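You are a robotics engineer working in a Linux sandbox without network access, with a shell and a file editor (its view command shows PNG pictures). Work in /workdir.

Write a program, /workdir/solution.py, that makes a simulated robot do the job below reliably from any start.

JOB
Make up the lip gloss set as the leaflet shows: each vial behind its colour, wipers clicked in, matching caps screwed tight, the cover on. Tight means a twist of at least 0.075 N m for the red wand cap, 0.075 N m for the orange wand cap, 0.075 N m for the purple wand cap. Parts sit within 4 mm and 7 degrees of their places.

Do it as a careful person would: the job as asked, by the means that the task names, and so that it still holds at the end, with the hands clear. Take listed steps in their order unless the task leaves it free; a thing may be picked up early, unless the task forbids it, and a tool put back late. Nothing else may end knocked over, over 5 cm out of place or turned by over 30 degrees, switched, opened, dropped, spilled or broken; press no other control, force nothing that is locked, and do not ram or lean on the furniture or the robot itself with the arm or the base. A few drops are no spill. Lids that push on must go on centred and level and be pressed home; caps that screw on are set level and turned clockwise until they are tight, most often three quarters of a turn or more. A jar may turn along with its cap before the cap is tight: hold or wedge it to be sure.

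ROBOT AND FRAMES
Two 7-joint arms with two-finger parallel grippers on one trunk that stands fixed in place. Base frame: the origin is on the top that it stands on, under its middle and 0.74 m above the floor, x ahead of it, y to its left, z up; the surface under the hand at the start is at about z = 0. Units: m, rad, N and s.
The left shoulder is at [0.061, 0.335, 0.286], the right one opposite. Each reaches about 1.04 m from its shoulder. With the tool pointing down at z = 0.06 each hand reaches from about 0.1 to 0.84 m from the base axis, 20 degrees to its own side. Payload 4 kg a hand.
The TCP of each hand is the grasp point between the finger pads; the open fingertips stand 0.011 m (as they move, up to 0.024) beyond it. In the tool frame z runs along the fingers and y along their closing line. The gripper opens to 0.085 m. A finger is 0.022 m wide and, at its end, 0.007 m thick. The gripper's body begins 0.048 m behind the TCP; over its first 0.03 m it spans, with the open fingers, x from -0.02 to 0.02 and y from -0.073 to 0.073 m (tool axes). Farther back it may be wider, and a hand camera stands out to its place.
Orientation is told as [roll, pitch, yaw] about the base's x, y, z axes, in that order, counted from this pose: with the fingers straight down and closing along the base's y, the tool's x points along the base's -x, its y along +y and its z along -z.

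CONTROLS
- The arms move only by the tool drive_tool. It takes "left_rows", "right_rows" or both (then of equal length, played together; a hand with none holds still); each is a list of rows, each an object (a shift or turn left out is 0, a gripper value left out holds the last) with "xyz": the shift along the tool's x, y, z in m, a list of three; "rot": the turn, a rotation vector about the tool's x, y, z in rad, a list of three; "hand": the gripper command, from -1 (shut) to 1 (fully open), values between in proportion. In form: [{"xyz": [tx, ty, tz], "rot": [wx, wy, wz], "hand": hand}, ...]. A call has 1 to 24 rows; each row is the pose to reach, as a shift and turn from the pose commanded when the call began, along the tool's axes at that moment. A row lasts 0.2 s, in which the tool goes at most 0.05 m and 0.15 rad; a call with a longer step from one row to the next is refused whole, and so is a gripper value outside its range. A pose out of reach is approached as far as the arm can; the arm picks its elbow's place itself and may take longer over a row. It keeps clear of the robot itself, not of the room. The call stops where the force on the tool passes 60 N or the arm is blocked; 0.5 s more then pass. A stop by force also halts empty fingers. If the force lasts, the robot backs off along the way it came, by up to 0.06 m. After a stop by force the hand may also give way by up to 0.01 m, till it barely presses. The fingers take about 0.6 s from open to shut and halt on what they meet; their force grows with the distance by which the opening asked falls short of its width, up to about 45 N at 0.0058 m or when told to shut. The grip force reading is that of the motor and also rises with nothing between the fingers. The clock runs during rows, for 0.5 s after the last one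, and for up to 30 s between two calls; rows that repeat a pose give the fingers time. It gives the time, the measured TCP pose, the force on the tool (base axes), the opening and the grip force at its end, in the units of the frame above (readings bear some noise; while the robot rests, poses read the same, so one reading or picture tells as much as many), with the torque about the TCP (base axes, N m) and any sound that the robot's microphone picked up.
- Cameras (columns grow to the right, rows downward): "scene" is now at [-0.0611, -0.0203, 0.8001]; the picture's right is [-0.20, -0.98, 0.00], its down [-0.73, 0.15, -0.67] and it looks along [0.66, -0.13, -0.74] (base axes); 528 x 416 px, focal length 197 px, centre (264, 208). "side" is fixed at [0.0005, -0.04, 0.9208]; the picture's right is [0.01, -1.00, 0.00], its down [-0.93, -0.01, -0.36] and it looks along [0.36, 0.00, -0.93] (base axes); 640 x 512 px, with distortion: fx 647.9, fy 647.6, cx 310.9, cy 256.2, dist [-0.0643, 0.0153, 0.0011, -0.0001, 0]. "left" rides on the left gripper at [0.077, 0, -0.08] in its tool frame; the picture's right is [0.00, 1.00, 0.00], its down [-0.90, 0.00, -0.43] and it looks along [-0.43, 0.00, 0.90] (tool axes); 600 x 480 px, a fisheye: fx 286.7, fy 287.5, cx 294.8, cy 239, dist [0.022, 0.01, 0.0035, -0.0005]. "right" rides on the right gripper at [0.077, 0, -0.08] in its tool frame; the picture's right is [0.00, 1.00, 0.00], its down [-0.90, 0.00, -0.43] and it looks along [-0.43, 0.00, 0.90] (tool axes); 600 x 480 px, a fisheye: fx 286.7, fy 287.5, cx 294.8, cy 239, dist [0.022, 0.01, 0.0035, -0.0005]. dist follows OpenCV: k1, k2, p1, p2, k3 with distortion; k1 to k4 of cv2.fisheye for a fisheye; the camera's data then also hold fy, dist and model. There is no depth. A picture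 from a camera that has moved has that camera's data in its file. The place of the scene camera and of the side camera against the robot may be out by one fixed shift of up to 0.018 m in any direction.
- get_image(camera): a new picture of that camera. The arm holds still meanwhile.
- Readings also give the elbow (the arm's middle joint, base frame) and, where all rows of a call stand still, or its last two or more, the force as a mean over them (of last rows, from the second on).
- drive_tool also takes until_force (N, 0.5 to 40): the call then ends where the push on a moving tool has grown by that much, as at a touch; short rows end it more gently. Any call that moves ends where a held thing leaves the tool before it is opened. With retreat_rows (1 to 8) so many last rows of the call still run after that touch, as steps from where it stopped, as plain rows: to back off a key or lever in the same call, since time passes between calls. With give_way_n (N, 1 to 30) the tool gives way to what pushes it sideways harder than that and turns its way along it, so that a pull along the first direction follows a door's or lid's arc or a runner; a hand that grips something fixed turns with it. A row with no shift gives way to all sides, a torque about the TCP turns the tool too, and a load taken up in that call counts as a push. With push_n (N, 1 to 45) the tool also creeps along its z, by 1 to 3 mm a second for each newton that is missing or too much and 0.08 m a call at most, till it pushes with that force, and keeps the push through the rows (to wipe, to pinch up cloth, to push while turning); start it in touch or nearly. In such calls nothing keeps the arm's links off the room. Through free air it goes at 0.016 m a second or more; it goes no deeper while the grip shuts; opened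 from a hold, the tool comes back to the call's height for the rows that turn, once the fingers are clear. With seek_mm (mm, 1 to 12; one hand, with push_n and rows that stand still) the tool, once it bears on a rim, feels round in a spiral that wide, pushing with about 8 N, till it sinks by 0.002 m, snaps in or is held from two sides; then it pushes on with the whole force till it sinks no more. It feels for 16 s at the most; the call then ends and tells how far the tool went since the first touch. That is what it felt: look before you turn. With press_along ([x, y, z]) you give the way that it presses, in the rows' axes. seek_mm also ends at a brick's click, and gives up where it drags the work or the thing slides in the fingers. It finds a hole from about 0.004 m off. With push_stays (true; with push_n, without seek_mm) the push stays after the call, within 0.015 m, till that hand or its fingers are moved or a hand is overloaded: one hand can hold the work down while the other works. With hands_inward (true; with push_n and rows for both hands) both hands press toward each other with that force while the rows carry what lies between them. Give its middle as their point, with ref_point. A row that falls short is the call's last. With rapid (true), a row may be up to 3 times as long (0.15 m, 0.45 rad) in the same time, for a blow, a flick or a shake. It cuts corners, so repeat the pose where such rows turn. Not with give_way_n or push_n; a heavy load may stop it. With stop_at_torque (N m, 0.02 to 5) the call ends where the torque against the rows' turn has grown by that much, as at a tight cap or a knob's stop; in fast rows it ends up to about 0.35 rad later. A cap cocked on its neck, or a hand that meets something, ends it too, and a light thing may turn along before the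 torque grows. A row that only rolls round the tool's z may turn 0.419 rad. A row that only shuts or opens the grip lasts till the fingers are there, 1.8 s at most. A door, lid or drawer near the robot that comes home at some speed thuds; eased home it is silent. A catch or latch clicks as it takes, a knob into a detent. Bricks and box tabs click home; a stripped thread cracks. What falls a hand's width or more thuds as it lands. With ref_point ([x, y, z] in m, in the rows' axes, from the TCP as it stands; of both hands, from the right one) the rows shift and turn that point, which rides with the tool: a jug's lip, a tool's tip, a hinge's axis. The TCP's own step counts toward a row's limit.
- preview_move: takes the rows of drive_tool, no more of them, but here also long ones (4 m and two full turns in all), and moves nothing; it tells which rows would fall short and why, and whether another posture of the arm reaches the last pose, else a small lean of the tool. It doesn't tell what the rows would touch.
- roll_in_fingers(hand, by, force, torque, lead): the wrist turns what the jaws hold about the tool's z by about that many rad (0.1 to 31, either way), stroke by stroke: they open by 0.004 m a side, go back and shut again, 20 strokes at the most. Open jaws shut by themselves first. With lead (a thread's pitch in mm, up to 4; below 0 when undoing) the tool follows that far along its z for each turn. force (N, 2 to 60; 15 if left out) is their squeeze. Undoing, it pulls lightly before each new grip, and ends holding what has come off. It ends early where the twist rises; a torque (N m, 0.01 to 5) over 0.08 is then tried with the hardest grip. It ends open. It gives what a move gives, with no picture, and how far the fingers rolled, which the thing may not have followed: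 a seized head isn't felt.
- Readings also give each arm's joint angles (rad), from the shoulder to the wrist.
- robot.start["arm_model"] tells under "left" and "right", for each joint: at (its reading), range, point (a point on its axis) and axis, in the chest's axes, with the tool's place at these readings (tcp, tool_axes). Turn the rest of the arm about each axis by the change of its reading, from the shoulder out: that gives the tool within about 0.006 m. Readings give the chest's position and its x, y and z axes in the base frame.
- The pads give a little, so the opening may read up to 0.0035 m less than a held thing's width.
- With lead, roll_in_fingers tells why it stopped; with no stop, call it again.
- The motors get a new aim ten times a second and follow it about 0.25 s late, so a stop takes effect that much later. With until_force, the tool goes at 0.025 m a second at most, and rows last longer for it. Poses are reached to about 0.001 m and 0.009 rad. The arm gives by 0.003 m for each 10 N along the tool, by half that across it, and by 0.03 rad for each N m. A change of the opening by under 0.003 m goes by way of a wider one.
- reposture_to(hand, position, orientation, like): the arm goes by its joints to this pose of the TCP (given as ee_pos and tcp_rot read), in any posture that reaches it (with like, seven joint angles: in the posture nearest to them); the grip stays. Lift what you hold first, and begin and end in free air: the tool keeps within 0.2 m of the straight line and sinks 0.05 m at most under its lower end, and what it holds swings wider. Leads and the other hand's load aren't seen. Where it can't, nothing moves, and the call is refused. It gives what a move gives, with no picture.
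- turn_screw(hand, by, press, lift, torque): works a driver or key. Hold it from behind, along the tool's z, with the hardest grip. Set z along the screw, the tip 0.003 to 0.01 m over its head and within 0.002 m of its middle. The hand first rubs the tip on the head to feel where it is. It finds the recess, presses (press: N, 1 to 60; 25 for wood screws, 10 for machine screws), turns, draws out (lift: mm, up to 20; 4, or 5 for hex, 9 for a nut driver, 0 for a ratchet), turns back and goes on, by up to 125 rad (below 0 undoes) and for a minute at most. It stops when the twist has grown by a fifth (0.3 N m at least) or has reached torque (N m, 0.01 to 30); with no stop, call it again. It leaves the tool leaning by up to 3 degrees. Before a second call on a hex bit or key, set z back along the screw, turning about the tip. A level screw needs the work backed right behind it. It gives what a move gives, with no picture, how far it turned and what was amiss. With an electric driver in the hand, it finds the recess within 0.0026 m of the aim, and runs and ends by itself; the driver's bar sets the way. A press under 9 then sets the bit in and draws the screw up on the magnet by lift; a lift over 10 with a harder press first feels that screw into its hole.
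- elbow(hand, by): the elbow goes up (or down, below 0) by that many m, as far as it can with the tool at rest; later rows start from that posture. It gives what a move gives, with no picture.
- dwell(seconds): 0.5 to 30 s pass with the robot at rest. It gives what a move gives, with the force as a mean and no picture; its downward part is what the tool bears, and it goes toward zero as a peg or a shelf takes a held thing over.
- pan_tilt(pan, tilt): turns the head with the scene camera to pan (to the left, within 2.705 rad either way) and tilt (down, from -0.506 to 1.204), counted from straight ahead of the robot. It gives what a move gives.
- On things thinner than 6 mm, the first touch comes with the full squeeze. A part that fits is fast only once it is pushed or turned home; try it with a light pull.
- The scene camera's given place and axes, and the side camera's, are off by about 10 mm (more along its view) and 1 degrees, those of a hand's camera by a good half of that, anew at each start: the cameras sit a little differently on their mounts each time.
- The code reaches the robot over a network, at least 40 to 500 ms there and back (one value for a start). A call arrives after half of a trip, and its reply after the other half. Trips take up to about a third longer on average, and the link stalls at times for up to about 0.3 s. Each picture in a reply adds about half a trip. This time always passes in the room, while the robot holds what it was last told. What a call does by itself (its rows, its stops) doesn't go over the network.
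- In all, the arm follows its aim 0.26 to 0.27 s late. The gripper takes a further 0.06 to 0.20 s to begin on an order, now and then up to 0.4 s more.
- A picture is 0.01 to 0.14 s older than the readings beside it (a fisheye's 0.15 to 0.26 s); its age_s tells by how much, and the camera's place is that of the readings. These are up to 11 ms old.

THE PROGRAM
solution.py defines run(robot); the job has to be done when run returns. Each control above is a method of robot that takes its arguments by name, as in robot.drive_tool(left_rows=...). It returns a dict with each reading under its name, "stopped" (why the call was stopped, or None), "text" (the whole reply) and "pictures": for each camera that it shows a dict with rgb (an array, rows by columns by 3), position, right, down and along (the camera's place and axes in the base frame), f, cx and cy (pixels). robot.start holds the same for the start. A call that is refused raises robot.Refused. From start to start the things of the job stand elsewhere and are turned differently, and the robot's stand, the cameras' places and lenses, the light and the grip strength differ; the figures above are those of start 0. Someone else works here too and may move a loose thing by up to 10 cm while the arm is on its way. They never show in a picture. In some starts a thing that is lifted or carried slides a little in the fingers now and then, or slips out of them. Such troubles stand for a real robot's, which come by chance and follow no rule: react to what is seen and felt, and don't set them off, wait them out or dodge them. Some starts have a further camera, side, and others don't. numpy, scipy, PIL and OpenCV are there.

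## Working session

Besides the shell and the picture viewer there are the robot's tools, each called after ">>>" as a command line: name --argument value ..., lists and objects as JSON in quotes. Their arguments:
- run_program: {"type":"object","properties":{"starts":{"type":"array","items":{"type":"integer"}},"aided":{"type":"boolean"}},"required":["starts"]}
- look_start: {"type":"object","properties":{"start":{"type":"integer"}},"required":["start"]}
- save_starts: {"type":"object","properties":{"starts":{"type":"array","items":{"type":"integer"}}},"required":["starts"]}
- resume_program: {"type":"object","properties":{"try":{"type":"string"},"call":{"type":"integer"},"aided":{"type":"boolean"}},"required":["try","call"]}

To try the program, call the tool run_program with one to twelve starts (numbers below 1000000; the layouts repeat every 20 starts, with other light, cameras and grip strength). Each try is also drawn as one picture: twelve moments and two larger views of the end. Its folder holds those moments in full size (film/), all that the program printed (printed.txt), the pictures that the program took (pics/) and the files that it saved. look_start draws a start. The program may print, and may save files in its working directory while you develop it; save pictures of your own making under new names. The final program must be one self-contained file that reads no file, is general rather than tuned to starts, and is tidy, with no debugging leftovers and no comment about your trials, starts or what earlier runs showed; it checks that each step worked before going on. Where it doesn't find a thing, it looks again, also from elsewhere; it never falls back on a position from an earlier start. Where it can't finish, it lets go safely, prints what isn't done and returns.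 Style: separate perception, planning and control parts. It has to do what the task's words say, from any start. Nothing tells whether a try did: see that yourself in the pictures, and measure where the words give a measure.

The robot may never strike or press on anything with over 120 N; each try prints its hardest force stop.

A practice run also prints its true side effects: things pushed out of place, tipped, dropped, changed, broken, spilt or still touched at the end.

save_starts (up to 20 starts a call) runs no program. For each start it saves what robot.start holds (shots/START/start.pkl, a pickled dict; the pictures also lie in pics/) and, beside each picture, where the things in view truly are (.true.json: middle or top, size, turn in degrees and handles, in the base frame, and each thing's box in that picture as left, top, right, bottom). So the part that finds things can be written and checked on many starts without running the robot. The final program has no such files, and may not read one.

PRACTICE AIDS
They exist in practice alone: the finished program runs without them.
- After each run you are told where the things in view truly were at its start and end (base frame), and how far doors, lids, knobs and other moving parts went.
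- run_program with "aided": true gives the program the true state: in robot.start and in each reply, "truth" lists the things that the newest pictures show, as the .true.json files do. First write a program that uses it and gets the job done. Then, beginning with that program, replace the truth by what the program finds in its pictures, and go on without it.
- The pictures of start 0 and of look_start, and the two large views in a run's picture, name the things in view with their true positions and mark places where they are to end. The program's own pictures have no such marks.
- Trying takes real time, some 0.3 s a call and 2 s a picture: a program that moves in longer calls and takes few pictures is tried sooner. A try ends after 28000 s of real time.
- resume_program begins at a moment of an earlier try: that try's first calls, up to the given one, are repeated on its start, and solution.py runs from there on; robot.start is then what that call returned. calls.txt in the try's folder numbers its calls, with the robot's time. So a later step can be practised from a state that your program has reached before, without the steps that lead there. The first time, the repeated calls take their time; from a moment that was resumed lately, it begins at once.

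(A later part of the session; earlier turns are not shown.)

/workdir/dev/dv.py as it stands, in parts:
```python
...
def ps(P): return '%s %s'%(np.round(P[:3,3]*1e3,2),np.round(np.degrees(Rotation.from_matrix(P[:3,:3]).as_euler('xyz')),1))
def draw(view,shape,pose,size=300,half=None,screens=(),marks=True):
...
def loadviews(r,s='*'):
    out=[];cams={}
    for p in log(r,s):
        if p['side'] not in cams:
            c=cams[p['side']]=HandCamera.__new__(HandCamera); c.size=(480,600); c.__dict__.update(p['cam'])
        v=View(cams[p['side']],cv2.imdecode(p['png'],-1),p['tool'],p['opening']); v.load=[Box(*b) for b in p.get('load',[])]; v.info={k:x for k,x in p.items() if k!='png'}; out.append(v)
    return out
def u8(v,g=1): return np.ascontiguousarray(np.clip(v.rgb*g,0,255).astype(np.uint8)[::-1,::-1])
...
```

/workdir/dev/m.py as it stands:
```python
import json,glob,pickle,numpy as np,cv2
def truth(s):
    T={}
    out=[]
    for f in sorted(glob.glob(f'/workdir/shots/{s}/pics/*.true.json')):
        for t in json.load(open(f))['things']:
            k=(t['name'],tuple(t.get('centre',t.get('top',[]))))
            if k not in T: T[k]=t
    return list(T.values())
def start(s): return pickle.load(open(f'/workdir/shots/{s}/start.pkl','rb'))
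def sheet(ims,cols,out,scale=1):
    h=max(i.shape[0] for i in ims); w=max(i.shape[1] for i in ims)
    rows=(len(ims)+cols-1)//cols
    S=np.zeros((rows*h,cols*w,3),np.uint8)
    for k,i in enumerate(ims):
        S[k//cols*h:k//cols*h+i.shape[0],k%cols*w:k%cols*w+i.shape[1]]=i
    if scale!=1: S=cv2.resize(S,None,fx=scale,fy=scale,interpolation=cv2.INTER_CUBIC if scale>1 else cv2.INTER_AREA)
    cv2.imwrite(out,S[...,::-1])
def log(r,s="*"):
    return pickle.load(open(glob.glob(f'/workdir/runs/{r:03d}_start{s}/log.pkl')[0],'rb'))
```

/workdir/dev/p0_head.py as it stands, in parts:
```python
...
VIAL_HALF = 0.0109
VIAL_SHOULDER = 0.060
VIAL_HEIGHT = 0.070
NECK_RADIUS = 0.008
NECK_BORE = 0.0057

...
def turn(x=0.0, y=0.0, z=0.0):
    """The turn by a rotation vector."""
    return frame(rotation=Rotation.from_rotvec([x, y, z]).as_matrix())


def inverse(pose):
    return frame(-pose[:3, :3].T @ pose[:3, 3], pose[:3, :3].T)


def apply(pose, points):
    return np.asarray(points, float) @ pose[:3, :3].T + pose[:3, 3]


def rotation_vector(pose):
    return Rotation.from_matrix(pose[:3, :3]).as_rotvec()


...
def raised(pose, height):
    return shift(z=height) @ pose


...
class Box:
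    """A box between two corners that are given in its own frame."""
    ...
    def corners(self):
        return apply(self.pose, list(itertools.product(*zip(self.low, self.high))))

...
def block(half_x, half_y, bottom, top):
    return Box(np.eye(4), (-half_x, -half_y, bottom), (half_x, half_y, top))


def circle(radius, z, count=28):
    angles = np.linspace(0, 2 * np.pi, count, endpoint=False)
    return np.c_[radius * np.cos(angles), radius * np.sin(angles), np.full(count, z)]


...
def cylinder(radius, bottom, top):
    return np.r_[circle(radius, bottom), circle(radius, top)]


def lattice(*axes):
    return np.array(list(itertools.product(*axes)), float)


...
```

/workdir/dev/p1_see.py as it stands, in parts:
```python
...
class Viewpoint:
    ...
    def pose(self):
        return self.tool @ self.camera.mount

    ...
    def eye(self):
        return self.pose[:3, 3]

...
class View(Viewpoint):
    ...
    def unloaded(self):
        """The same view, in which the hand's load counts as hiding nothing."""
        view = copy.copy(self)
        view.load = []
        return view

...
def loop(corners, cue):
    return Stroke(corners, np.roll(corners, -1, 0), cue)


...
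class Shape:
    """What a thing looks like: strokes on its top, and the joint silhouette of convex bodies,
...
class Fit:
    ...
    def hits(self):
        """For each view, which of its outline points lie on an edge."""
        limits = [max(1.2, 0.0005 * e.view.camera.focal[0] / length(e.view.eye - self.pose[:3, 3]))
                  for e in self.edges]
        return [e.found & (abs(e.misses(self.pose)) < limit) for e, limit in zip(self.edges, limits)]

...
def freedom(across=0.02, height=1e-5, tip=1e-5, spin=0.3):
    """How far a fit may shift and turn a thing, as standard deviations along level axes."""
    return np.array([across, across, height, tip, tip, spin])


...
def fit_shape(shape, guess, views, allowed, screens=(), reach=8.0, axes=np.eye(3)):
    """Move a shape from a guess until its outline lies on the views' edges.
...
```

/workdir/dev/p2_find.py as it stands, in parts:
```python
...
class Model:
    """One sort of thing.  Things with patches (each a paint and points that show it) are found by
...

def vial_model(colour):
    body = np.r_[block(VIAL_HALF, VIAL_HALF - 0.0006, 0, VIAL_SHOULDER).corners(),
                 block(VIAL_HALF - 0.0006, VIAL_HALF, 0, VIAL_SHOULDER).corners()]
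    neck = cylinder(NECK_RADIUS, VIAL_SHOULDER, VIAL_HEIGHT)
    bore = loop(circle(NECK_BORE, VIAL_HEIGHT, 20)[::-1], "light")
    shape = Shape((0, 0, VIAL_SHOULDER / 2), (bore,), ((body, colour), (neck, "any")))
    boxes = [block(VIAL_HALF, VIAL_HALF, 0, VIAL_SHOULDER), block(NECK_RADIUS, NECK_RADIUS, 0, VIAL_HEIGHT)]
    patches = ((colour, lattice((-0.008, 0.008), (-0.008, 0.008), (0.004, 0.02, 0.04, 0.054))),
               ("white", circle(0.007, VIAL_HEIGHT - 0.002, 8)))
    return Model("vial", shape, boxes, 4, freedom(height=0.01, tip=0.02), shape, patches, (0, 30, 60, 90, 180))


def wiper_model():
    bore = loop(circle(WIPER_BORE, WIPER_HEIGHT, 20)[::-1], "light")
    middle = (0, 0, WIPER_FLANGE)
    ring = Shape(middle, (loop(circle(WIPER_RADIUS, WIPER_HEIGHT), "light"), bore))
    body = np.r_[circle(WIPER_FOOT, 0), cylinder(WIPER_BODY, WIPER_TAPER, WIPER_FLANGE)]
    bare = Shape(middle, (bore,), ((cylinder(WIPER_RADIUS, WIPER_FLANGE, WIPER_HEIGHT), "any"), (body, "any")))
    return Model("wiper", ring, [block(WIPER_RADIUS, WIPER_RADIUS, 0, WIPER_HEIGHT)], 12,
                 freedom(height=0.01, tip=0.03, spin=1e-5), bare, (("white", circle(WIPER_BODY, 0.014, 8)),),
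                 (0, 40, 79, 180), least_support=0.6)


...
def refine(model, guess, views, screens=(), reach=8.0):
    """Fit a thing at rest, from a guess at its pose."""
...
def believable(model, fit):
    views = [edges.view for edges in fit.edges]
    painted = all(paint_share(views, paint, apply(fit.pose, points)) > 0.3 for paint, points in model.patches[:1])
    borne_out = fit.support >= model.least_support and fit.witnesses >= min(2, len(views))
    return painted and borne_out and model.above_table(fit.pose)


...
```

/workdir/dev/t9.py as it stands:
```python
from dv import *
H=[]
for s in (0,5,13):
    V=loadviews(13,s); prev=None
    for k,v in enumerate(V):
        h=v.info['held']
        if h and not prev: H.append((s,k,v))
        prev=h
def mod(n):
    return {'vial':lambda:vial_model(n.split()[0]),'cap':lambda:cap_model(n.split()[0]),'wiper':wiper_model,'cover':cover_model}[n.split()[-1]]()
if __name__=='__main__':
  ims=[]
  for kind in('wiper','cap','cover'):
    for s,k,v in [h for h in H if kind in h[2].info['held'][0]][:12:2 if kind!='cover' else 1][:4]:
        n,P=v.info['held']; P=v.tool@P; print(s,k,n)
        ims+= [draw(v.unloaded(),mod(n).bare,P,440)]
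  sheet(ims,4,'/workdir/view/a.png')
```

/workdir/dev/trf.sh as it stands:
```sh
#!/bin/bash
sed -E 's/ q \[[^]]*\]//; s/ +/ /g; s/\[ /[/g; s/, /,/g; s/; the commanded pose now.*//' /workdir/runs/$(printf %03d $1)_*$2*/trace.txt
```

View /workdir/view/a.png

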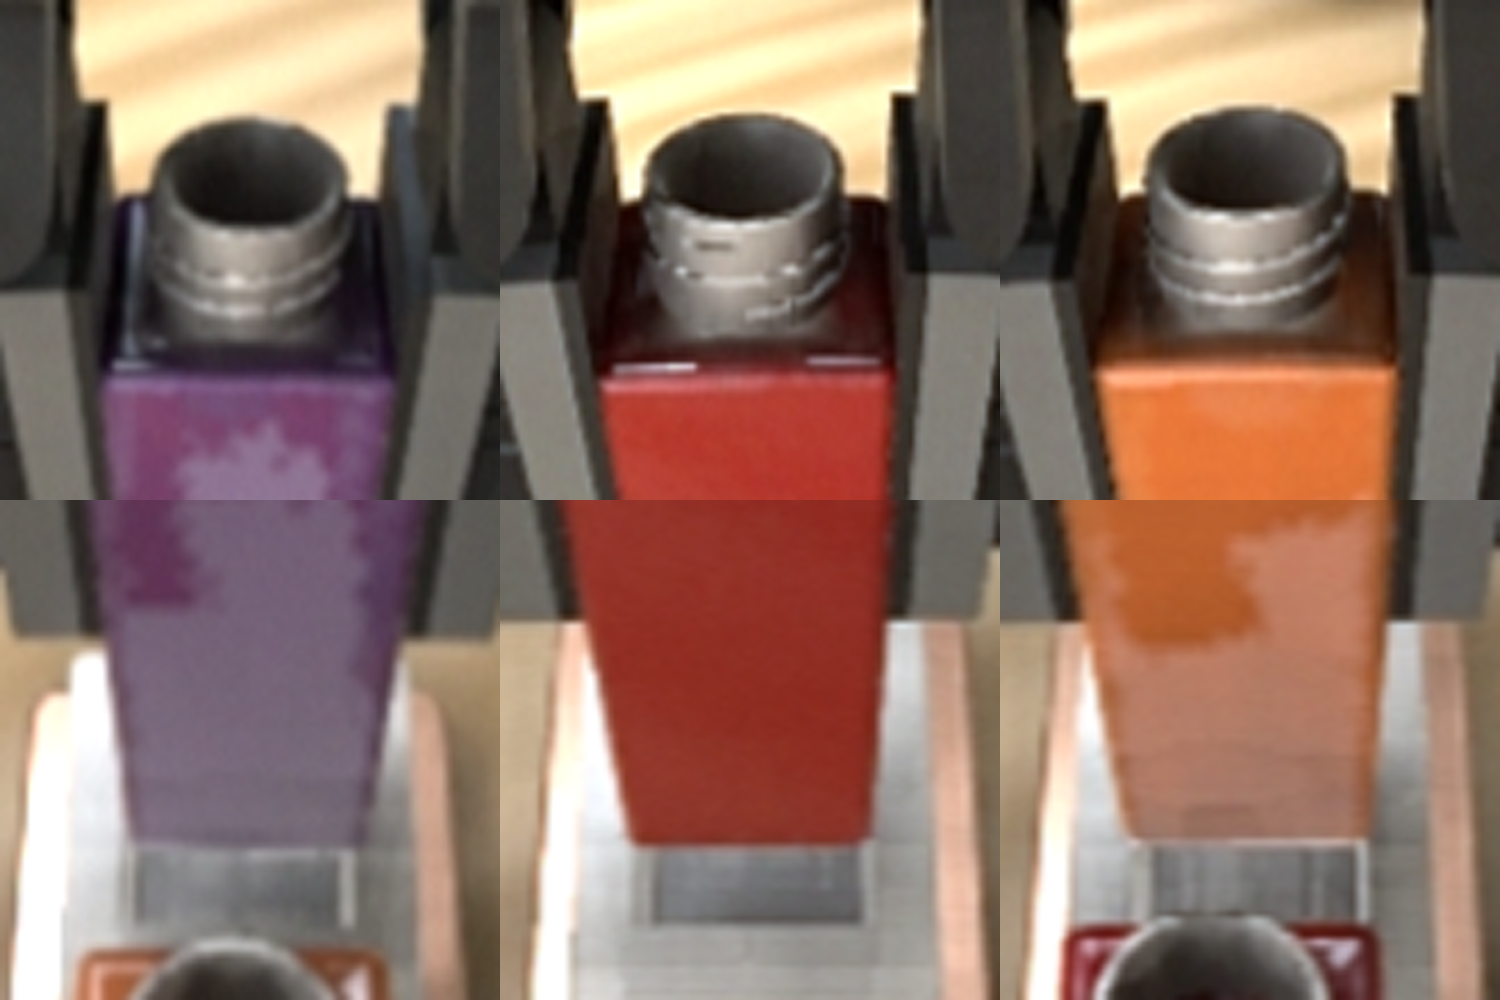

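```bash
cd /workdir/dev; python3 - <<'E'
import re
s=open('p0_head.py').read()
s=s.replace("NECK_RADIUS = 0.008\nNECK_BORE = 0.0057","NECK_RADIUS = 0.0074\nNECK_BORE = 0.0058")
s=s.replace('''def lattice(*axes):''','''def bevelled(box, bevel):
    """The corners of a box whose edges are cut back."""
    insets = bevel * (1 - np.eye(3))
    return np.concatenate([Box(box.pose, box.low + inset, box.high - inset).corners() for inset in insets])


def lattice(*axes):''')
open('p0_head.py','w').write(s)
s=open('p2_find.py').read()
a=s.index("def vial_model"); b=s.index("def wiper_model")
s=s[:a]+'''def vial_model(colour):
    boxes = [block(VIAL_HALF, VIAL_HALF, 0, VIAL_SHOULDER), block(NECK_RADIUS, NECK_RADIUS, 0, VIAL_HEIGHT)]
    middle = (0, 0, VIAL_SHOULDER / 2)
    bodies = ((bevelled(boxes[0], 0.0011), colour), (cylinder(NECK_RADIUS, VIAL_SHOULDER, VIAL_HEIGHT), "any"))
    bore = loop(circle(NECK_BORE, VIAL_HEIGHT, 20)[::-1], "light")
    patches = ((colour, lattice((-0.008, 0.008), (-0.008, 0.008), (0.004, 0.02, 0.04, 0.054))),
               ("white", circle(0.007, VIAL_HEIGHT - 0.002, 8)))
    return Model("vial", Shape(middle, (bore,), bodies), boxes, 4, freedom(height=0.01, tip=0.02),
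                 Shape(middle, (), bodies), patches, (0, 30, 60, 90, 180))


'''+s[b:]
open('p2_find.py','w').write(s)
E
cat > t11.py <<'E'
from t9 import *
rng=np.random.default_rng(0)
for s,k,v in H:
    n,P=v.info['held']; P=v.tool@P; m=mod(n); v=v.unloaded()
    axes = turn(z=np.arctan2(-v.tool[0, 1], v.tool[1, 1]))[:3, :3]
    foot=(0,0,-.05 if 'cap' in n else 0)
    def rep(f): 
        d=(apply(f.pose,foot)-apply(P,foot))@axes*1e3; return '%.2f/%d x%5.1f y%5.1f z%5.1f p%5.1f'%(f.support,len(f.hits[0]),*d,np.degrees(rotation_vector(f.pose@inverse(P))@axes)[1])
    out=[]
    for al in ([0.0001,0.0002,0.005,0.002,0.002,0.002],[0.002,0.0002,0.005,0.002,0.002,0.002],[0.001,0.0002,0.005,0.002,0.05,0.002]):
        out.append(rep(fit_shape(m.bare,P,[v],np.array(al),(),8,axes)))
    print('%2d %-11s'%(s,n),' | '.join(out))
E
python3 t11.py
```

```text
 0 red vial    0.93/54 x  0.1 y  0.0 z  0.3 p -0.0 | 0.96/54 x  0.9 y  0.0 z -0.5 p  0.0 | 0.98/56 x  1.0 y  0.0 z -0.9 p  0.6
 0 red vial    0.89/56 x  0.1 y  0.0 z  0.3 p -0.0 | 0.91/56 x  0.5 y  0.1 z -0.1 p  0.0 | 0.93/58 x  0.7 y  0.1 z -1.1 p  1.1
 0 orange vial 0.93/54 x -0.0 y  0.1 z  0.3 p  0.0 | 0.93/54 x  0.0 y  0.1 z  0.3 p  0.0 | 0.95/56 x  0.1 y  0.1 z  0.1 p  0.3
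 0 purple vial 0.87/53 x  0.0 y  0.2 z -0.2 p -0.0 | 0.87/53 x  0.1 y  0.2 z -0.3 p  0.0 | 0.87/54 x  0.2 y  0.2 z -0.6 p  0.3
 0 wiper       0.67/43 x -0.0 y -0.0 z  0.5 p  0.0 | 0.68/44 x -1.6 y -0.1 z  2.2 p  0.0 | 0.78/45 x -1.1 y -0.0 z  1.2 p  2.3
 0 wiper       0.76/46 x  0.0 y  0.0 z  2.1 p  0.0 | 0.76/46 x  0.3 y  0.0 z  1.8 p  0.0 | 0.76/46 x  0.2 y  0.1 z  1.7 p  0.5
 0 wiper       0.69/45 x -0.0 y  0.0 z -0.7 p  0.0 | 0.71/45 x -1.0 y  0.0 z  0.5 p  0.0 | 0.72/46 x -0.8 y  0.0 z -0.2 p  1.8
 0 red cap     0.63/59 x  0.0 y  0.2 z  0.1 p  0.0 | 0.63/59 x -0.1 y  0.2 z  0.2 p -0.0 | 0.64/58 x  0.1 y  0.2 z  0.2 p -0.2
 0 orange cap  0.69/61 x -0.0 y  0.4 z -0.6 p  0.0 | 0.73/62 x -1.0 y  0.2 z  0.3 p -0.0 | 0.75/60 x -0.3 y  0.2 z  0.1 p -0.3
 0 purple cap  0.54/61 x  0.0 y  0.3 z -0.3 p -0.0 | 0.60/62 x  1.0 y  0.4 z -1.3 p  0.0 | 0.58/62 x  0.5 y  0.3 z -0.8 p  0.1
 0 cover       0.41/237 x  0.2 y  0.8 z -0.7 p -0.1 | 0.79/241 x  1.8 y  0.7 z -1.3 p  0.1 | 0.80/241 x  1.6 y  0.7 z -1.3 p  0.2
 5 red vial    0.88/58 x  0.1 y -0.0 z  0.3 p -0.0 | 0.88/59 x  0.4 y -0.0 z -0.0 p  0.0 | 0.90/61 x  0.4 y -0.0 z -0.4 p  0.5
 5 orange vial 0.95/59 x  0.0 y  0.0 z  0.8 p -0.0 | 0.95/59 x  0.2 y  0.1 z  0.7 p  0.0 | 0.95/59 x  0.2 y  0.1 z  0.7 p -0.1
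 5 purple vial 0.49/87 x  0.0 y  0.1 z  0.2 p -0.0 | 0.48/85 x  0.7 y  0.1 z  0.1 p  0.0 | 0.47/86 x  0.1 y  0.1 z  0.1 p  0.9
 5 wiper       0.66/50 x -0.0 y  0.0 z -0.5 p  0.0 | 0.68/50 x -1.1 y  0.0 z  0.7 p  0.0 | 0.68/50 x -0.9 y  0.0 z  0.1 p  1.3
 5 wiper       0.91/54 x -0.0 y  0.0 z  2.4 p -0.0 | 0.56/54 x -0.8 y  0.1 z  1.6 p  0.0 | 0.59/54 x -0.5 y  0.0 z  1.1 p  0.1
 5 wiper       0.94/54 x -0.0 y  0.0 z  1.1 p  0.0 | 0.94/54 x -0.3 y  0.0 z  1.2 p  0.0 | 0.94/54 x -0.2 y  0.0 z  1.1 p  0.3
 5 red cap     0.56/72 x  0.0 y -0.1 z -0.4 p  0.0 | 0.53/72 x  0.4 y -0.1 z -0.9 p  0.0 | 0.54/72 x  0.1 y -0.1 z -1.0 p  0.3
 5 orange cap  0.78/54 x  0.0 y  0.1 z  2.6 p -0.0 | 0.85/55 x  0.4 y  0.1 z  2.2 p -0.0 | 0.85/55 x -0.7 y  0.1 z  2.1 p  1.1
13 red vial    0.88/57 x -0.0 y  0.3 z  0.5 p  0.0 | 0.88/57 x -0.1 y  0.3 z  0.5 p  0.0 | 0.88/58 x  0.1 y  0.3 z -0.1 p  0.7
13 orange vial 0.93/58 x -0.0 y  0.3 z -0.1 p  0.0 | 0.93/58 x  0.0 y  0.3 z -0.1 p  0.0 | 0.93/58 x  0.1 y  0.3 z -0.5 p  0.4
13 purple vial 0.64/59 x  0.1 y  0.4 z -0.1 p -0.0 | 0.67/58 x  0.5 y  0.3 z -0.6 p  0.0 | 0.66/58 x  0.6 y  0.3 z -1.0 p  0.5
13 wiper       0.57/46 x -0.0 y  0.1 z  0.1 p  0.0 | 0.61/46 x -0.7 y  0.1 z  1.0 p  0.0 | 0.65/46 x -0.7 y  0.2 z  0.5 p  1.9
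13 wiper       0.64/50 x -0.0 y  0.2 z -0.4 p  0.0 | 0.69/51 x -1.4 y  0.1 z  1.3 p  0.0 | 0.74/50 x -1.0 y  0.2 z  0.3 p  2.1
13 wiper       0.85/52 x -0.0 y  0.3 z  0.0 p -0.0 | 0.85/52 x -0.4 y  0.3 z  0.3 p -0.0 | 0.85/52 x -0.1 y  0.3 z  0.1 p -0.3
13 red cap     0.64/53 x  0.0 y -0.1 z  0.5 p  0.0 | 0.69/54 x  1.1 y -0.0 z -0.6 p -0.0 | 0.78/55 x -0.8 y -0.1 z -0.0 p  1.2
13 orange cap  0.83/71 x  0.0 y -0.1 z  0.5 p -0.0 | 0.81/72 x  0.5 y -0.0 z  0.2 p -0.0 | 0.81/75 x -4.6 y -0.2 z  1.0 p  3.8
13 purple cap  0.69/72 x  0.0 y  0.0 z  0.1 p -0.0 | 0.69/72 x  0.5 y  0.1 z -0.1 p -0.0 | 0.80/70 x  2.0 y  0.1 z -0.0 p -1.6
13 cover       0.73/231 x  0.3 y  0.1 z  0.4 p -0.1 | 0.75/231 x  0.4 y  0.0 z  0.3 p -0.1 | 0.78/231 x  0.5 y  0.0 z  0.3 p -0.2
```

```bash
cd /workdir; dev/trf.sh 13 start0 | awk '/insert/{f=1} f' | cut -c1-200 | head -14; grep -n "" runs/013_start0/calls.txt | sed -n '70,78p' | cut -c1-150; dev/trf.sh 13 start13 | awk '/purple cap sup/{f=1} f' | grep -v PIC| cut -c1-230 | sed 's/fit_cap>//; s/inspect>look_at/i/' | grep -v 'i>move' | head -64
```

```text
#61 t=185 fit_vial>insert>hover>move>glide L [429.8 255.6 183.2] [0.0,-0.002,1.656] F [0.2,-0.3,-0.5] T [0.0,-0.05,0.02] w 21.8 21.2 | 
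#62 t=189 fit_vial>insert>hover>move>reposture L [464.6 0.2 182.7] [0.0,-0.001,2.492] F [-0.2,-1.2,0.1] T [0.02,0.01,0.0] w 21.8 21.1 | 
#63 t=194 fit_vial>insert>hover>feel {'until_force': 4} L [463. 1.7 99.4] [0.0,-0.001,2.492] F [-0.3,0.9,0.4] T [-0.01,0.01,-0.04] w 21.8 21.4 | 
#64 fit_vial>insert>hover>look PIC 25
 HELD red vial sup 0.82/76 moved [-0. 2.3 -2.6] [-0.8 -0. 0. ] ERR [-2.2 1.3 -3.1] yaw -37.0 tilt 0
 CONF stand True sup 0.82/124 [430.7 26.1 0. ] [0. 0. 142.9] ERR [-0.3 0.1 0. ] yaw 143.0 tilt 0
#65 t=196 fit_vial>insert>feel {'until_force': 4} L [466.3 -0.3 93.1] [0.004,-0.009,2.493] F [1.7,-0.5,-0.4] T [0.01,0.01,-0.02] w 21.8 21.1 | 
#66 t=197 fit_vial>insert>settle L [466.2 -0.5 91.9] [0.004,-0.009,2.493] F [0.6,-0.7,0.2] T [0.0,-0.01,-0.01] w 21.8 21.4 | 
#67 t=198 fit_vial>insert>settle L [466.3 -0.7 92.8] [0.004,-0.009,2.493] F [0.6,-0.2,0.1] T [-0.02,-0.01,0.0] w 21.8 21.3 | 
#68 t=200 fit_vial>insert>feel {'until_force': 4} L [466.8 -0.7 85.9] [0.004,-0.009,2.493] F [-0.8,0.2,0.7] T [0.0,-0.03,-0.01] w 21.8 21.8 | stopped in row 9 (left hand): the force on the tool change
#69 t=202 fit_vial>insert>hover>move>glide L [467.2 -1.8 185.3] [0.0,-0.016,2.492] F [1.0,-0.1,-0.1] T [0.0,-0.01,0.0] w 21.8 21.5 | 
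#70 t=207 fit_vial>insert>hover>feel {'until_force': 4} L [466.7 -1.8 102. ] [0.0,-0.016,2.492] F [0.3,-1.0,0.3] T [-0.01,0.0,0.01] w 21.8 21.1 | 
#71 fit_vial>insert>hover>look PIC 26
 HELD red vial sup 0.80/76 moved [-0. 0. -0.] [-0. -0. -0.] ERR [-1.8 1. -2.4] yaw -37.0 tilt 1
70:70 206.8 s drive_tool
71:71 206.9 s get_image
72:72 209.3 s drive_tool
73:73 210.3 s drive_tool
74:74 211.3 s drive_tool
75:75 212.3 s drive_tool
76:76 213.3 s drive_tool
77:77 215.7 s drive_tool
78:78 217.9 s drive_tool
 HELD purple cap sup 0.67/72 moved [-0. -0. 0.1] [-0. 0. -0.] ERR [-0.3 -0.1 -0.1] yaw 51.0 tilt 0
 CONF stand True sup 0.67/166 [292.6 42.9 0. ] [0. 0. -46.4] ERR [0.6 -0.1 0. ] yaw -47.0 tilt 0
#543 t=1248 insert>feel {'until_force': 4} R [319.1 16.9 172.4] [-0.002,-0.347,-1.049] F [-0.5,0.9,-0.8] T [-0.01,-0.01,0.01] w 22.1 9.5 | 
#544 t=1249 insert>settle R [319. 17.8 171.7] [-0.002,-0.347,-1.049] F [-0.2,0.5,0.6] T [0.01,0.01,0.04] w 22.1 9.2 | 
#545 t=1251 insert>settle R [319. 17.7 171.7] [-0.002,-0.347,-1.049] F [0.5,-0.7,-0.4] T [0.02,-0.01,-0.01] w 22.1 9.4 | 
#546 t=1255 insert>feel {'until_force': 4} R [318.5 17. 122.1] [-0.002,-0.347,-1.049] F [-0.2,0.5,0.5] T [0.0,-0.02,0.01] w 22.1 9.2 | 
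#547 t=1256 insert>settle R [318.3 18.1 121.8] [-0.002,-0.347,-1.049] F [0.0,0.6,-0.2] T [-0.02,0.01,0.01] w 22.1 9.0 | 
#548 t=1258 insert>settle R [319.1 17.2 121.9] [-0.002,-0.347,-1.049] F [0.2,0.8,-0.3] T [0.01,0.01,0.0] w 22.1 9.2 | 
#549 t=1261 insert>feel {'until_force': 4} R [319.3 16.9 110.6] [-0.002,-0.347,-1.049] F [0.6,0.0,1.3] T [-0.03,-0.03,0.0] w 22.1 8.7 | stopped in row 10 (right hand): the force on the tool changed by as much as was asked
#550 t=1262 insert>let_go>release>set_opening R [319.3 16.8 110.6] [-0.002,-0.348,-1.04] F [0.4,0.2,-0.6] T [0.02,-0.01,0.02] w 33.0 0.1 | 
 LOC stand [91,92] True sup 0.80 0.1s [292. 43.1 0. ] [0. 0. -46.4] ERR [-0. 0.1 0. ] yaw -47.0 tilt 0
 LOC purple cap [91,92] True sup 0.76 0.2s [321.7 12.7 78.6] [-0. -0. 119.9] ERR [-0.3 -0.3 -0.1] yaw 52.0 tilt 0
#556 t=1277 reach_onto>move>reposture R [322.2 13. 149.9] [0.002,-0.002,-1.227] F [-0.5,0.2,0.0] T [0.04,0.02,0.0] w 33.2 0.1 | 
#557 t=1278 reach_onto>set_opening R [322.1 12.9 149.8] [0.002,-0.002,-1.227] F [0.1,-1.1,-0.6] T [-0.02,-0.01,0.01] w 32.5 0.1 | 
#558 t=1280 reach_onto>descend>glide {'until_force': 4} R [321.4 12.3 140.8] [0.001,-0.002,-1.218] F [-0.6,-0.1,-0.2] T [0.03,-0.03,-0.05] w 32.5 0.0 | 
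 CONF stand True sup 0.68/172 [292.2 43. 0. ] [0. 0. -46.3] ERR [0.2 0. 0. ] yaw -47.0 tilt 0
#560 t=1283 descend>glide {'until_force': 4} R [321.1 12.6 115.6] [0.001,-0.002,-1.218] F [0.0,0.4,-0.1] T [0.04,0.0,0.0] w 32.5 0.0 | 
#561 t=1285 settle R [321.2 12.7 115.9] [0.001,-0.002,-1.218] F [-0.4,-0.2,-0.1] T [0.0,0.02,-0.01] w 32.5 0.0 | 
#562 t=1286 settle R [322.4 12.8 114.6] [0.001,-0.002,-1.218] F [0.0,0.2,-0.2] T [-0.05,0.01,-0.01] w 32.5 0.0 | 
#563 t=1287 settle R [321.2 12.8 116.1] [0.001,-0.002,-1.218] F [0.0,-0.1,1.0] T [-0.02,0.01,0.01] w 32.5 0.2 | 
#564 t=1288 settle R [321.6 12.3 115.8] [0.002,-0.002,-1.22] F [0.2,-0.2,-0.4] T [0.01,0.0,0.01] w 32.5 0.1 | 
#565 t=1345 run_down {'by': 16.0,'force': 15.0,'torque': 0.1,'lead': 2.0} R [321.1 12.3 110.9] [-0.005,-0.012,2.969] F [-0.4,-0.7,-0.3] T [0.03,-0.01,-0.01] w 33.9 0.0 | fingers rolled: 12.13 / strokes: 6 / stopped: the tw
#566 t=1346 tighten>set_opening R [321.1 12.3 111. ] [-0.005,-0.012,2.969] F [0.0,0.2,-0.2] T [0.03,-0.02,-0.01] w 21.8 11.6 | 
#567 t=1348 tighten {'push_n': 8} R [321.5 12.7 110.7] [-0.005,-0.012,2.943] F [-0.7,-1.6,10.3] T [-0.07,0.04,-0.01] w 21.8 11.4 | 
#568 t=1349 tighten {'push_n': 8} R [321.2 12.8 110.6] [-0.005,-0.011,2.924] F [-0.2,-1.9,7.5] T [-0.09,0.01,0.0] w 21.8 11.9 | 
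#569 t=1350 tighten {'push_n': 8} R [321.4 12.7 110.4] [-0.005,-0.009,2.894] F [-1.1,-2.0,8.0] T [-0.11,-0.02,0.06] w 21.8 11.9 | 
#570 t=1351 tighten {'push_n': 8} R [321.3 12.8 110.2] [-0.002,-0.012,2.869] F [-0.6,-2.1,6.7] T [-0.09,0.04,0.09] w 21.8 11.7 | 
#571 t=1353 tighten>twist R [321.3 12.8 110.2] [-0.002,-0.012,2.869] F [-1.2,-2.2,6.7] T [-0.08,0.03,0.09] w 21.8 11.4 | 
#572 t=1354 tighten>twist R [321.3 12.8 110.2] [-0.002,-0.012,2.869] F [-0.6,-2.3,6.3] T [-0.11,0.05,0.07] w 21.8 11.5 | 
#573 t=1355 tighten>twist R [321.3 12.8 110.2] [-0.002,-0.012,2.869] F [-0.7,-2.1,6.2] T [-0.1,0.05,0.05] w 21.8 11.4 | 
#574 t=1357 tighten>twist R [321.3 12.8 110.2] [-0.002,-0.012,2.869] F [-1.1,-1.7,6.8] T [-0.1,0.05,0.07] w 21.8 11.7 | 
#575 t=1358 tighten>twist R [321.3 12.8 110.2] [-0.002,-0.012,2.869] F [-1.6,-2.5,6.1] T [-0.07,0.04,0.1] w 21.8 11.8 | 
#576 t=1360 tighten>twist R [321.3 12.8 110.2] [-0.002,-0.012,2.869] F [0.7,-1.5,6.1] T [-0.08,0.0,0.06] w 21.8 11.6 | 
#577 t=1361 tighten {'push_n': 8} R [321.5 12.8 110. ] [-0.002,-0.011,2.852] F [-1.2,-2.3,8.0] T [-0.15,0.02,0.1] w 21.8 11.6 | 
#578 t=1362 tighten>twist R [321.5 12.8 110. ] [-0.002,-0.011,2.852] F [-1.0,-2.4,8.5] T [-0.12,0.04,0.07] w 21.8 12.3 | 
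#579 t=1363 tighten>twist R [321.5 12.9 110. ] [-0.002,-0.011,2.852] F [0.0,-2.2,8.3] T [-0.09,0.0,0.08] w 21.8 12.0 | 
#580 t=1365 tighten>twist R [321.5 12.9 110. ] [-0.002,-0.011,2.85] F [-1.4,-2.0,7.9] T [-0.1,0.03,0.12] w 21.8 11.0 | 
#581 t=1366 tighten>twist R [321.5 12.9 110. ] [-0.002,-0.011,2.85] F [-0.7,-2.5,8.5] T [-0.14,0.04,0.1] w 21.8 11.9 | 
#582 t=1367 tighten>twist R [321.6 12.9 110. ] [-0.002,-0.011,2.85] F [-0.9,-1.9,8.9] T [-0.11,0.06,0.07] w 21.8 11.9 | 
#583 t=1369 tighten>twist R [321.6 12.9 110. ] [-0.002,-0.011,2.85] F [-0.7,-2.4,9.1] T [-0.11,0.05,0.06] w 21.8 11.6 | 
#584 t=1370 tighten {'push_n': 8} R [321.2 12.9 109.8] [-0.002,-0.009,2.824] F [-0.5,-2.4,8.1] T [-0.08,0.02,0.12] w 22.1 11.7 | 
#585 t=1371 tighten>twist R [321.2 12.9 109.8] [-0.002,-0.009,2.824] F [-0.1,-2.1,8.3] T [-0.08,-0.01,0.11] w 22.1 11.5 | 
#586 t=1373 tighten>twist R [321.2 12.9 109.8] [-0.002,-0.009,2.824] F [0.2,-2.6,8.9] T [-0.07,0.0,0.12] w 22.1 11.4 | 
#587 t=1374 tighten>twist R [321.2 12.9 109.8] [-0.002,-0.009,2.824] F [0.3,-1.9,8.0] T [-0.1,-0.02,0.1] w 22.1 11.9 | 
#588 t=1375 tighten>twist R [321.2 12.9 109.8] [-0.002,-0.009,2.824] F [0.4,-1.3,6.8] T [-0.08,0.0,0.1] w 22.1 11.6 | 
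#589 t=1377 tighten>twist R [321.2 12.9 109.8] [-0.002,-0.009,2.824] F [-0.4,-2.5,7.1] T [-0.13,-0.02,0.1] w 22.1 12.0 | 
#590 t=1378 tighten>twist R [321.2 12.9 109.8] [-0.002,-0.009,2.822] F [0.1,-2.6,7.9] T [-0.11,-0.06,0.13] w 22.1 11.8 | 
#591 t=1379 tighten {'push_n': 8} R [321.4 13.1 109.2] [0.0,-0.016,2.801] F [-0.6,-2.1,8.2] T [-0.07,0.03,0.11] w 22.1 11.5 | 
#592 t=1381 tighten>twist R [321.4 13.1 109.2] [0.0,-0.016,2.801] F [-0.6,-1.5,7.3] T [-0.06,0.05,0.09] w 22.1 11.9 | 
#593 t=1382 tighten>twist R [321.4 13.1 109.2] [0.0,-0.016,2.801] F [0.2,-1.8,8.5] T [-0.06,0.03,0.09] w 22.1 11.5 | 
#594 t=1383 tighten>twist R [321.4 13.1 109.2] [0.0,-0.016,2.801] F [-0.5,-1.5,7.4] T [-0.12,0.02,0.1] w 22.1 11.6 | 
#595 t=1384 tighten>twist R [321.4 13.1 109.2] [0.0,-0.016,2.801] F [-0.1,-2.5,7.3] T [-0.08,0.0,0.09] w 22.1 11.7 | 
#596 t=1386 tighten>twist R [321.4 13.1 109.2] [0.0,-0.016,2.801] F [-1.2,-2.1,8.6] T [-0.09,0.05,0.07] w 22.1 11.2 | 
#597 t=1387 tighten>twist R [321.4 13.1 109.2] [0.0,-0.016,2.799] F [-0.2,-1.9,8.5] T [-0.08,0.06,0.09] w 22.1 11.2 | 
#598 t=1388 tighten {'push_n': 8} R [321.4 13. 108.9] [0.0,-0.014,2.775] F [-0.7,-1.0,5.9] T [-0.09,0.06,0.09] w 22.1 12.0 | 
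#599 t=1390 tighten>twist R [321.4 13. 108.9] [0.0,-0.014,2.774] F [0.6,-2.0,6.8] T [-0.07,0.03,0.11] w 22.1 11.4 | 
#600 t=1391 tighten>twist R [321.5 13. 108.9] [0.0,-0.014,2.774] F [-0.5,-2.8,6.1] T [-0.07,0.03,0.09] w 22.1 11.8 | 
#601 t=1392 tighten>twist R [321.5 13. 108.9] [0.0,-0.014,2.774] F [-0.6,-1.7,6.2] T [-0.11,0.01,0.07] w 22.1 11.2 | 
#602 t=1394 tighten>twist R [321.5 13. 108.9] [0.0,-0.014,2.774] F [-1.6,-1.8,5.8] T [-0.07,0.03,0.09] w 22.1 11.7 | 
#603 t=1395 tighten>twist R [321.5 13. 108.9] [0.0,-0.014,2.774] F [-1.4,-3.0,5.5] T [-0.05,0.05,0.09] w 22.1 11.6 | 
#604 t=1396 tighten>twist R [321.5 13. 108.9] [0.0,-0.014,2.774] F [-1.0,-2.1,5.6] T [-0.11,0.02,0.05] w 22.1 11.8 | 
#605 t=1398 tighten {'push_n': 8} R [321.2 12.8 108.9] [-0.002,-0.012,2.746] F [0.9,-2.8,7.9] T [-0.03,-0.02,0.06] w 22.1 11.4 | 
#606 t=1399 tighten {'push_n': 8} R [321.4 12.8 108.7] [-0.002,-0.012,2.721] F [-1.1,-1.8,7.3] T [-0.11,0.01,0.09] w 22.1 11.8 | 
#607 t=1400 tighten>twist R [321.4 12.8 108.7] [-0.002,-0.012,2.721] F [-1.4,-2.2,8.4] T [-0.09,0.04,0.09] w 22.1 11.6 | 
```

```bash
cd /workdir; cat > solution.py <<'E'
def run(robot):
    def show(r): print(r.get('clock'),r.get('left_ee_pos'),r.get('left_tcp_rot'),r.get('left_force'),r.get('left_gripper_force'),r.get('stopped'),[x for x in r['text'].split('\n') if not x.startswith(('left_','right_','chest','head','clock','truth'))],[(t['centre'],t['tilt']) for t in r.get('truth') or [] if t['name'] in('red gloss vial','gloss stand')])
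    robot.get_image(camera='left')
    show(robot.dwell(seconds=0.5))
    show(robot.drive_tool(left_rows=[{}]*2,push_n=6,seek_mm=5))
    show(robot.drive_tool(left_rows=[{}]*2))
E
```

```text
(no output)
```

>>> resume_program --try "013_start0" --call 68 --aided true

```text
start 0: the program ran to its end; ended at 208 s after 4 calls; force stops 0; side effects: gs red is still touched; picture: runs/014_start0/film.png
truly, at the start (base frame, m): gloss stand middle [0.431, 0.026, 0.015], turned 143.0 degrees; red gloss vial middle [0.429, 0.255, 0.044], turned -86.0 degrees; orange gloss vial middle [0.433, 0.2, 0.044], turned -86.0 degrees; purple gloss vial middle [0.425, 0.31, 0.044], turned -86.0 degrees; clear cover middle [0.409, -0.249, 0.058], turned -116.0 degrees; white wiper middle [0.344, 0.305, 0.017], turned 153.0 degrees; red wand cap middle [0.3, -0.257, 0.055], turned -116.0 degrees; white wiper middle [0.348, 0.245, 0.017], turned -131.0 degrees; orange wand cap middle [0.338, -0.135, 0.054], turned -26.0 degrees; white wiper middle [0.356, 0.206, 0.017], turned -143.0 degrees; purple wand cap middle [0.324, -0.207, 0.055], turned -116.0 degrees; gloss set leaflet middle [0.618, 0.02, 0.133], turned -90.0 degrees; wand board middle [0.364, -0.227, 0.032], turned -116.0 degrees; vial board middle [0.394, 0.252, 0.009], turned -86.0 degrees
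truly, at the end (base frame, m): gloss stand middle [0.431, 0.026, 0.015], turned 143.0 degrees; red gloss vial middle [0.464, 0.0, 0.048], turned -37.0 degrees; orange gloss vial middle [0.433, 0.2, 0.044], turned -86.0 degrees; purple gloss vial middle [0.425, 0.31, 0.044], turned -86.0 degrees; clear cover middle [0.409, -0.249, 0.058], turned -116.0 degrees; white wiper middle [0.344, 0.305, 0.017], turned 153.0 degrees; red wand cap middle [0.3, -0.257, 0.055], turned -116.0 degrees; white wiper middle [0.348, 0.245, 0.017], turned -131.0 degrees; orange wand cap middle [0.338, -0.135, 0.054], turned -26.0 degrees; white wiper middle [0.356, 0.206, 0.017], turned -143.0 degrees; purple wand cap middle [0.324, -0.207, 0.055], turned -116.0 degrees; gloss set leaflet middle [0.618, 0.02, 0.133], turned -90.0 degrees; wand board middle [0.364, -0.227, 0.032], turned -116.0 degrees; vial board middle [0.394, 0.252, 0.009], turned -86.0 degrees
201.4 [0.467, -0.0007, 0.0861] [0.004, -0.009, 2.492] [0.0, 0.6, 0.0] 21.5 None [] [([0.431, 0.026, 0.015], 0), ([0.467, -0.001, 0.065], 1)]
206.8 [0.4644, 0.0002, 0.0682] [-0.002, -0.003, 2.494] [0.0, 0.7, 0.4] 21.3 stopped in row 2 (left hand): it sank and bears again, or is held from two sides; the commanded pose is now the measured one ["left joints allow a turn about the tool's z of: [3.84, -3.84]", 'the left tool went since the first touch: [-0.0028, 0.0013, -0.0175]', 'stopped in row 2 (left hand): it sank and bears again, or is held from two sides; the commanded pose is now the measured one'] [([0.431, 0.026, 0.015], 0), ([0.464, 0.0, 0.048], 0)]
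207.8 [0.4644, 0.0002, 0.0682] [-0.002, -0.003, 2.494] [0.4, -0.4, 0.6] 21.2 None ["left joints allow a turn about the tool's z of: [3.84, -3.84]"] [([0.431, 0.026, 0.015], 0), ([0.464, 0.0, 0.048], 0)]
```

```bash
cd /workdir/dev; cat > mv.py <<'E'
# mv.py run start : true jumps of things that are not held
import sys
from m import *
L=log(int(sys.argv[1]),sys.argv[2]); last={}
for k,p in enumerate(L):
    for t in p['truth'] or []:
        if 'wiper' in t['name'] or 'centre' not in t: continue
        c=np.array(t['centre']); 
        if t['name'] in last and np.linalg.norm(c-last[t['name']][0])>.0025: print(t['name'],'pic',last[t['name']][1],'->',k,'#',p['call'],p['who'],np.round((c-last[t['name']][0])*1e3),'tilt',t['tilt'])
        last[t['name']]=(c,k)
E
python3 mv.py 13 13 | grep -E "board|stand"; cat > t12.py <<'E'
from dv import *
V=loadviews(13,5); W=[V[47],V[48]]; m=wiper_model()
P=[p for n,p in V[47].info['scene'] if n=='wiper' and p[2,3]>.05][0]; print(ps(P))
ims=[]
for g in (P,raised(P,-.004)):
    f=refine(m,g,W); print(ps(f.pose),f.support,[h.mean() for h in f.hits],believable(m,f)); ims+=[draw(v,m.standing,f.pose,300,half=30) for v in W]
sheet(ims,4,'/workdir/view/a.png')
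E
python3 t12.py
```

```text
vial board pic 64 -> 65 # 251 fit_wiper>insert>hover>look [-1.  7.  0.] tilt 0
[332.41 151.13  75.33] [ -0.1  -0.1 -29.9]
[332.38 151.12  71.63] [  0.    0.  -29.9] 0.71875 [np.float64(0.4375), np.float64(1.0)] True
[332.38 151.12  71.63] [  0.    0.  -29.9] 0.7291666666666666 [np.float64(0.4583333333333333), np.float64(1.0)] True
```

View /workdir/view/a.png

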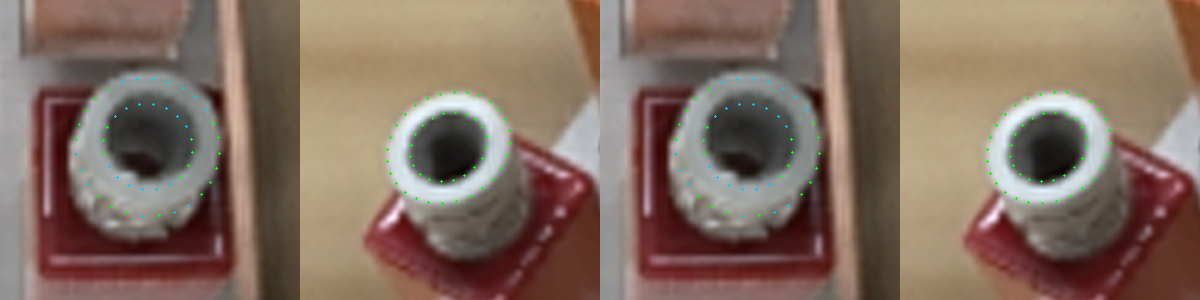

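```bash
cd /workdir; dev/trf.sh 13 start13 | awk '/^#240 /{f=1} /^#253 /{f=0} f' | cut -c1-220; cd dev; cat > t12.py <<'E'
from dv import *
V=loadviews(13,13)
for k in (63,64,65,66): print(k,[(t['name'],t['centre'],t['yaw']) for t in V[k].info['truth'] if 'vial board' in t['name'] or 'wiper' in t['name']])
sheet([u8(V[k]) for k in (63,64)],2,'/workdir/view/a.png')
E
python3 t12.py
```

```text
#240 fit_wiper>inspect>look_at>look PIC 63
 LOC wiper [62,63] True sup 1.00 0.2s [309.4 360.3 9.1] [0. 0. 0.] ERR [0.4 0.3 -0.4] yaw -109.0 tilt 0
#241 t=629 fit_wiper>take>move>reposture L [318. 360.1 152.3] [-0.002,-0.349,-3.14] F [0.2,0.8,0.6] T [0.0,0.0,-0.03] w 31.7 0.1 | 
#242 t=631 fit_wiper>take>set_opening L [317.9 360.2 152.2] [-0.002,-0.349,-3.14] F [0.3,-0.1,-0.1] T [-0.04,0.01,0.01] w 28.9 0.1 | 
#243 t=636 fit_wiper>take>descend>glide {'until_force': 4} L [316.8 360.1 63.9] [-0.002,-0.349,-3.14] F [-0.6,0.3,0.0] T [0.01,0.02,0.01] w 28.9 0.1 | 
#244 fit_wiper>take>look PIC 64
 CONF wiper True sup 1.00/48 [309.4 360. 8.8] [0. 0. 0.] ERR [0.4 0. -0.7] yaw -109.0 tilt 0
#245 t=639 fit_wiper>take>descend>glide {'until_force': 4} L [317.3 360.1 38.2] [-0.002,-0.349,-3.14] F [0.5,0.5,0.6] T [0.0,-0.02,0.01] w 28.9 0.0 | 
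#246 t=640 fit_wiper>take>grasp>set_opening L [317.4 360. 38.4] [-0.002,-0.349,-3.14] F [-0.2,-0.5,0.5] T [-0.04,-0.03,-0.01] w 13.3 4.6 | 
#247 t=642 fit_wiper>take>glide L [317.3 360.2 57.8] [-0.002,-0.349,-3.14] F [0.4,-0.1,0.2] T [-0.01,-0.01,-0.04] w 13.3 5.0 | 
#248 t=645 fit_wiper>insert>hover>move>glide L [317.5 360.2 157. ] [-0.002,-0.347,-3.14] F [-0.4,0.0,-0.4] T [-0.01,-0.01,0.01] w 13.3 5.2 | 
#249 t=648 fit_wiper>insert>hover>move>reposture L [325.1 5.2 156.2] [0.0,-0.352,2.094] F [0.7,0.0,-0.2] T [0.0,-0.02,0.02] w 13.3 4.7 | 
#250 t=651 fit_wiper>insert>hover>feel {'until_force': 4} L [325.3 5.5 126.4] [0.0,-0.352,2.094] F [-0.1,0.7,-0.3] T [0.0,0.03,-0.01] w 13.3 4.6 | 
#251 fit_wiper>insert>hover>look PIC 65
 HELD wiper sup 0.85/52 moved [0. -0.1 0. ] [-0. 0. 0.] ERR [0.2 0.4 -0.7] yaw -172.0 tilt 3
 CONF stand True sup 0.84/176 [292.3 42.2 0. ] [0. 0. -46.] ERR [0.3 -0.8 0. ] yaw -46.0 tilt 0
#252 t=654 fit_wiper>insert>feel {'until_force': 4} L [325.6 5.3 116.4] [0.0,-0.352,2.094] F [-0.9,-0.1,-0.1] T [0.01,0.02,0.03] w 13.3 4.5 | 
63 [('white wiper', [0.309, 0.36, 0.017], -109.0), ('white wiper', [0.293, 0.042, 0.078], -155.0), ('white wiper', [0.263, 0.073, 0.078], -129.0), ('vial board', [0.354, 0.292, 0.009], -92.0)]
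64 [('white wiper', [0.309, 0.36, 0.017], -109.0), ('white wiper', [0.293, 0.042, 0.078], -155.0), ('white wiper', [0.263, 0.073, 0.078], -129.0), ('vial board', [0.354, 0.292, 0.009], -92.0)]
65 [('white wiper', [0.321, 0.012, 0.105], -172.0), ('white wiper', [0.293, 0.042, 0.078], -155.0), ('white wiper', [0.263, 0.073, 0.078], -129.0), ('vial board', [0.353, 0.299, 0.009], -93.0)]
66 [('white wiper', [0.322, 0.012, 0.079], -174.0), ('white wiper', [0.293, 0.042, 0.078], -155.0), ('white wiper', [0.263, 0.073, 0.078], -129.0), ('vial board', [0.353, 0.299, 0.009], -93.0)]
```

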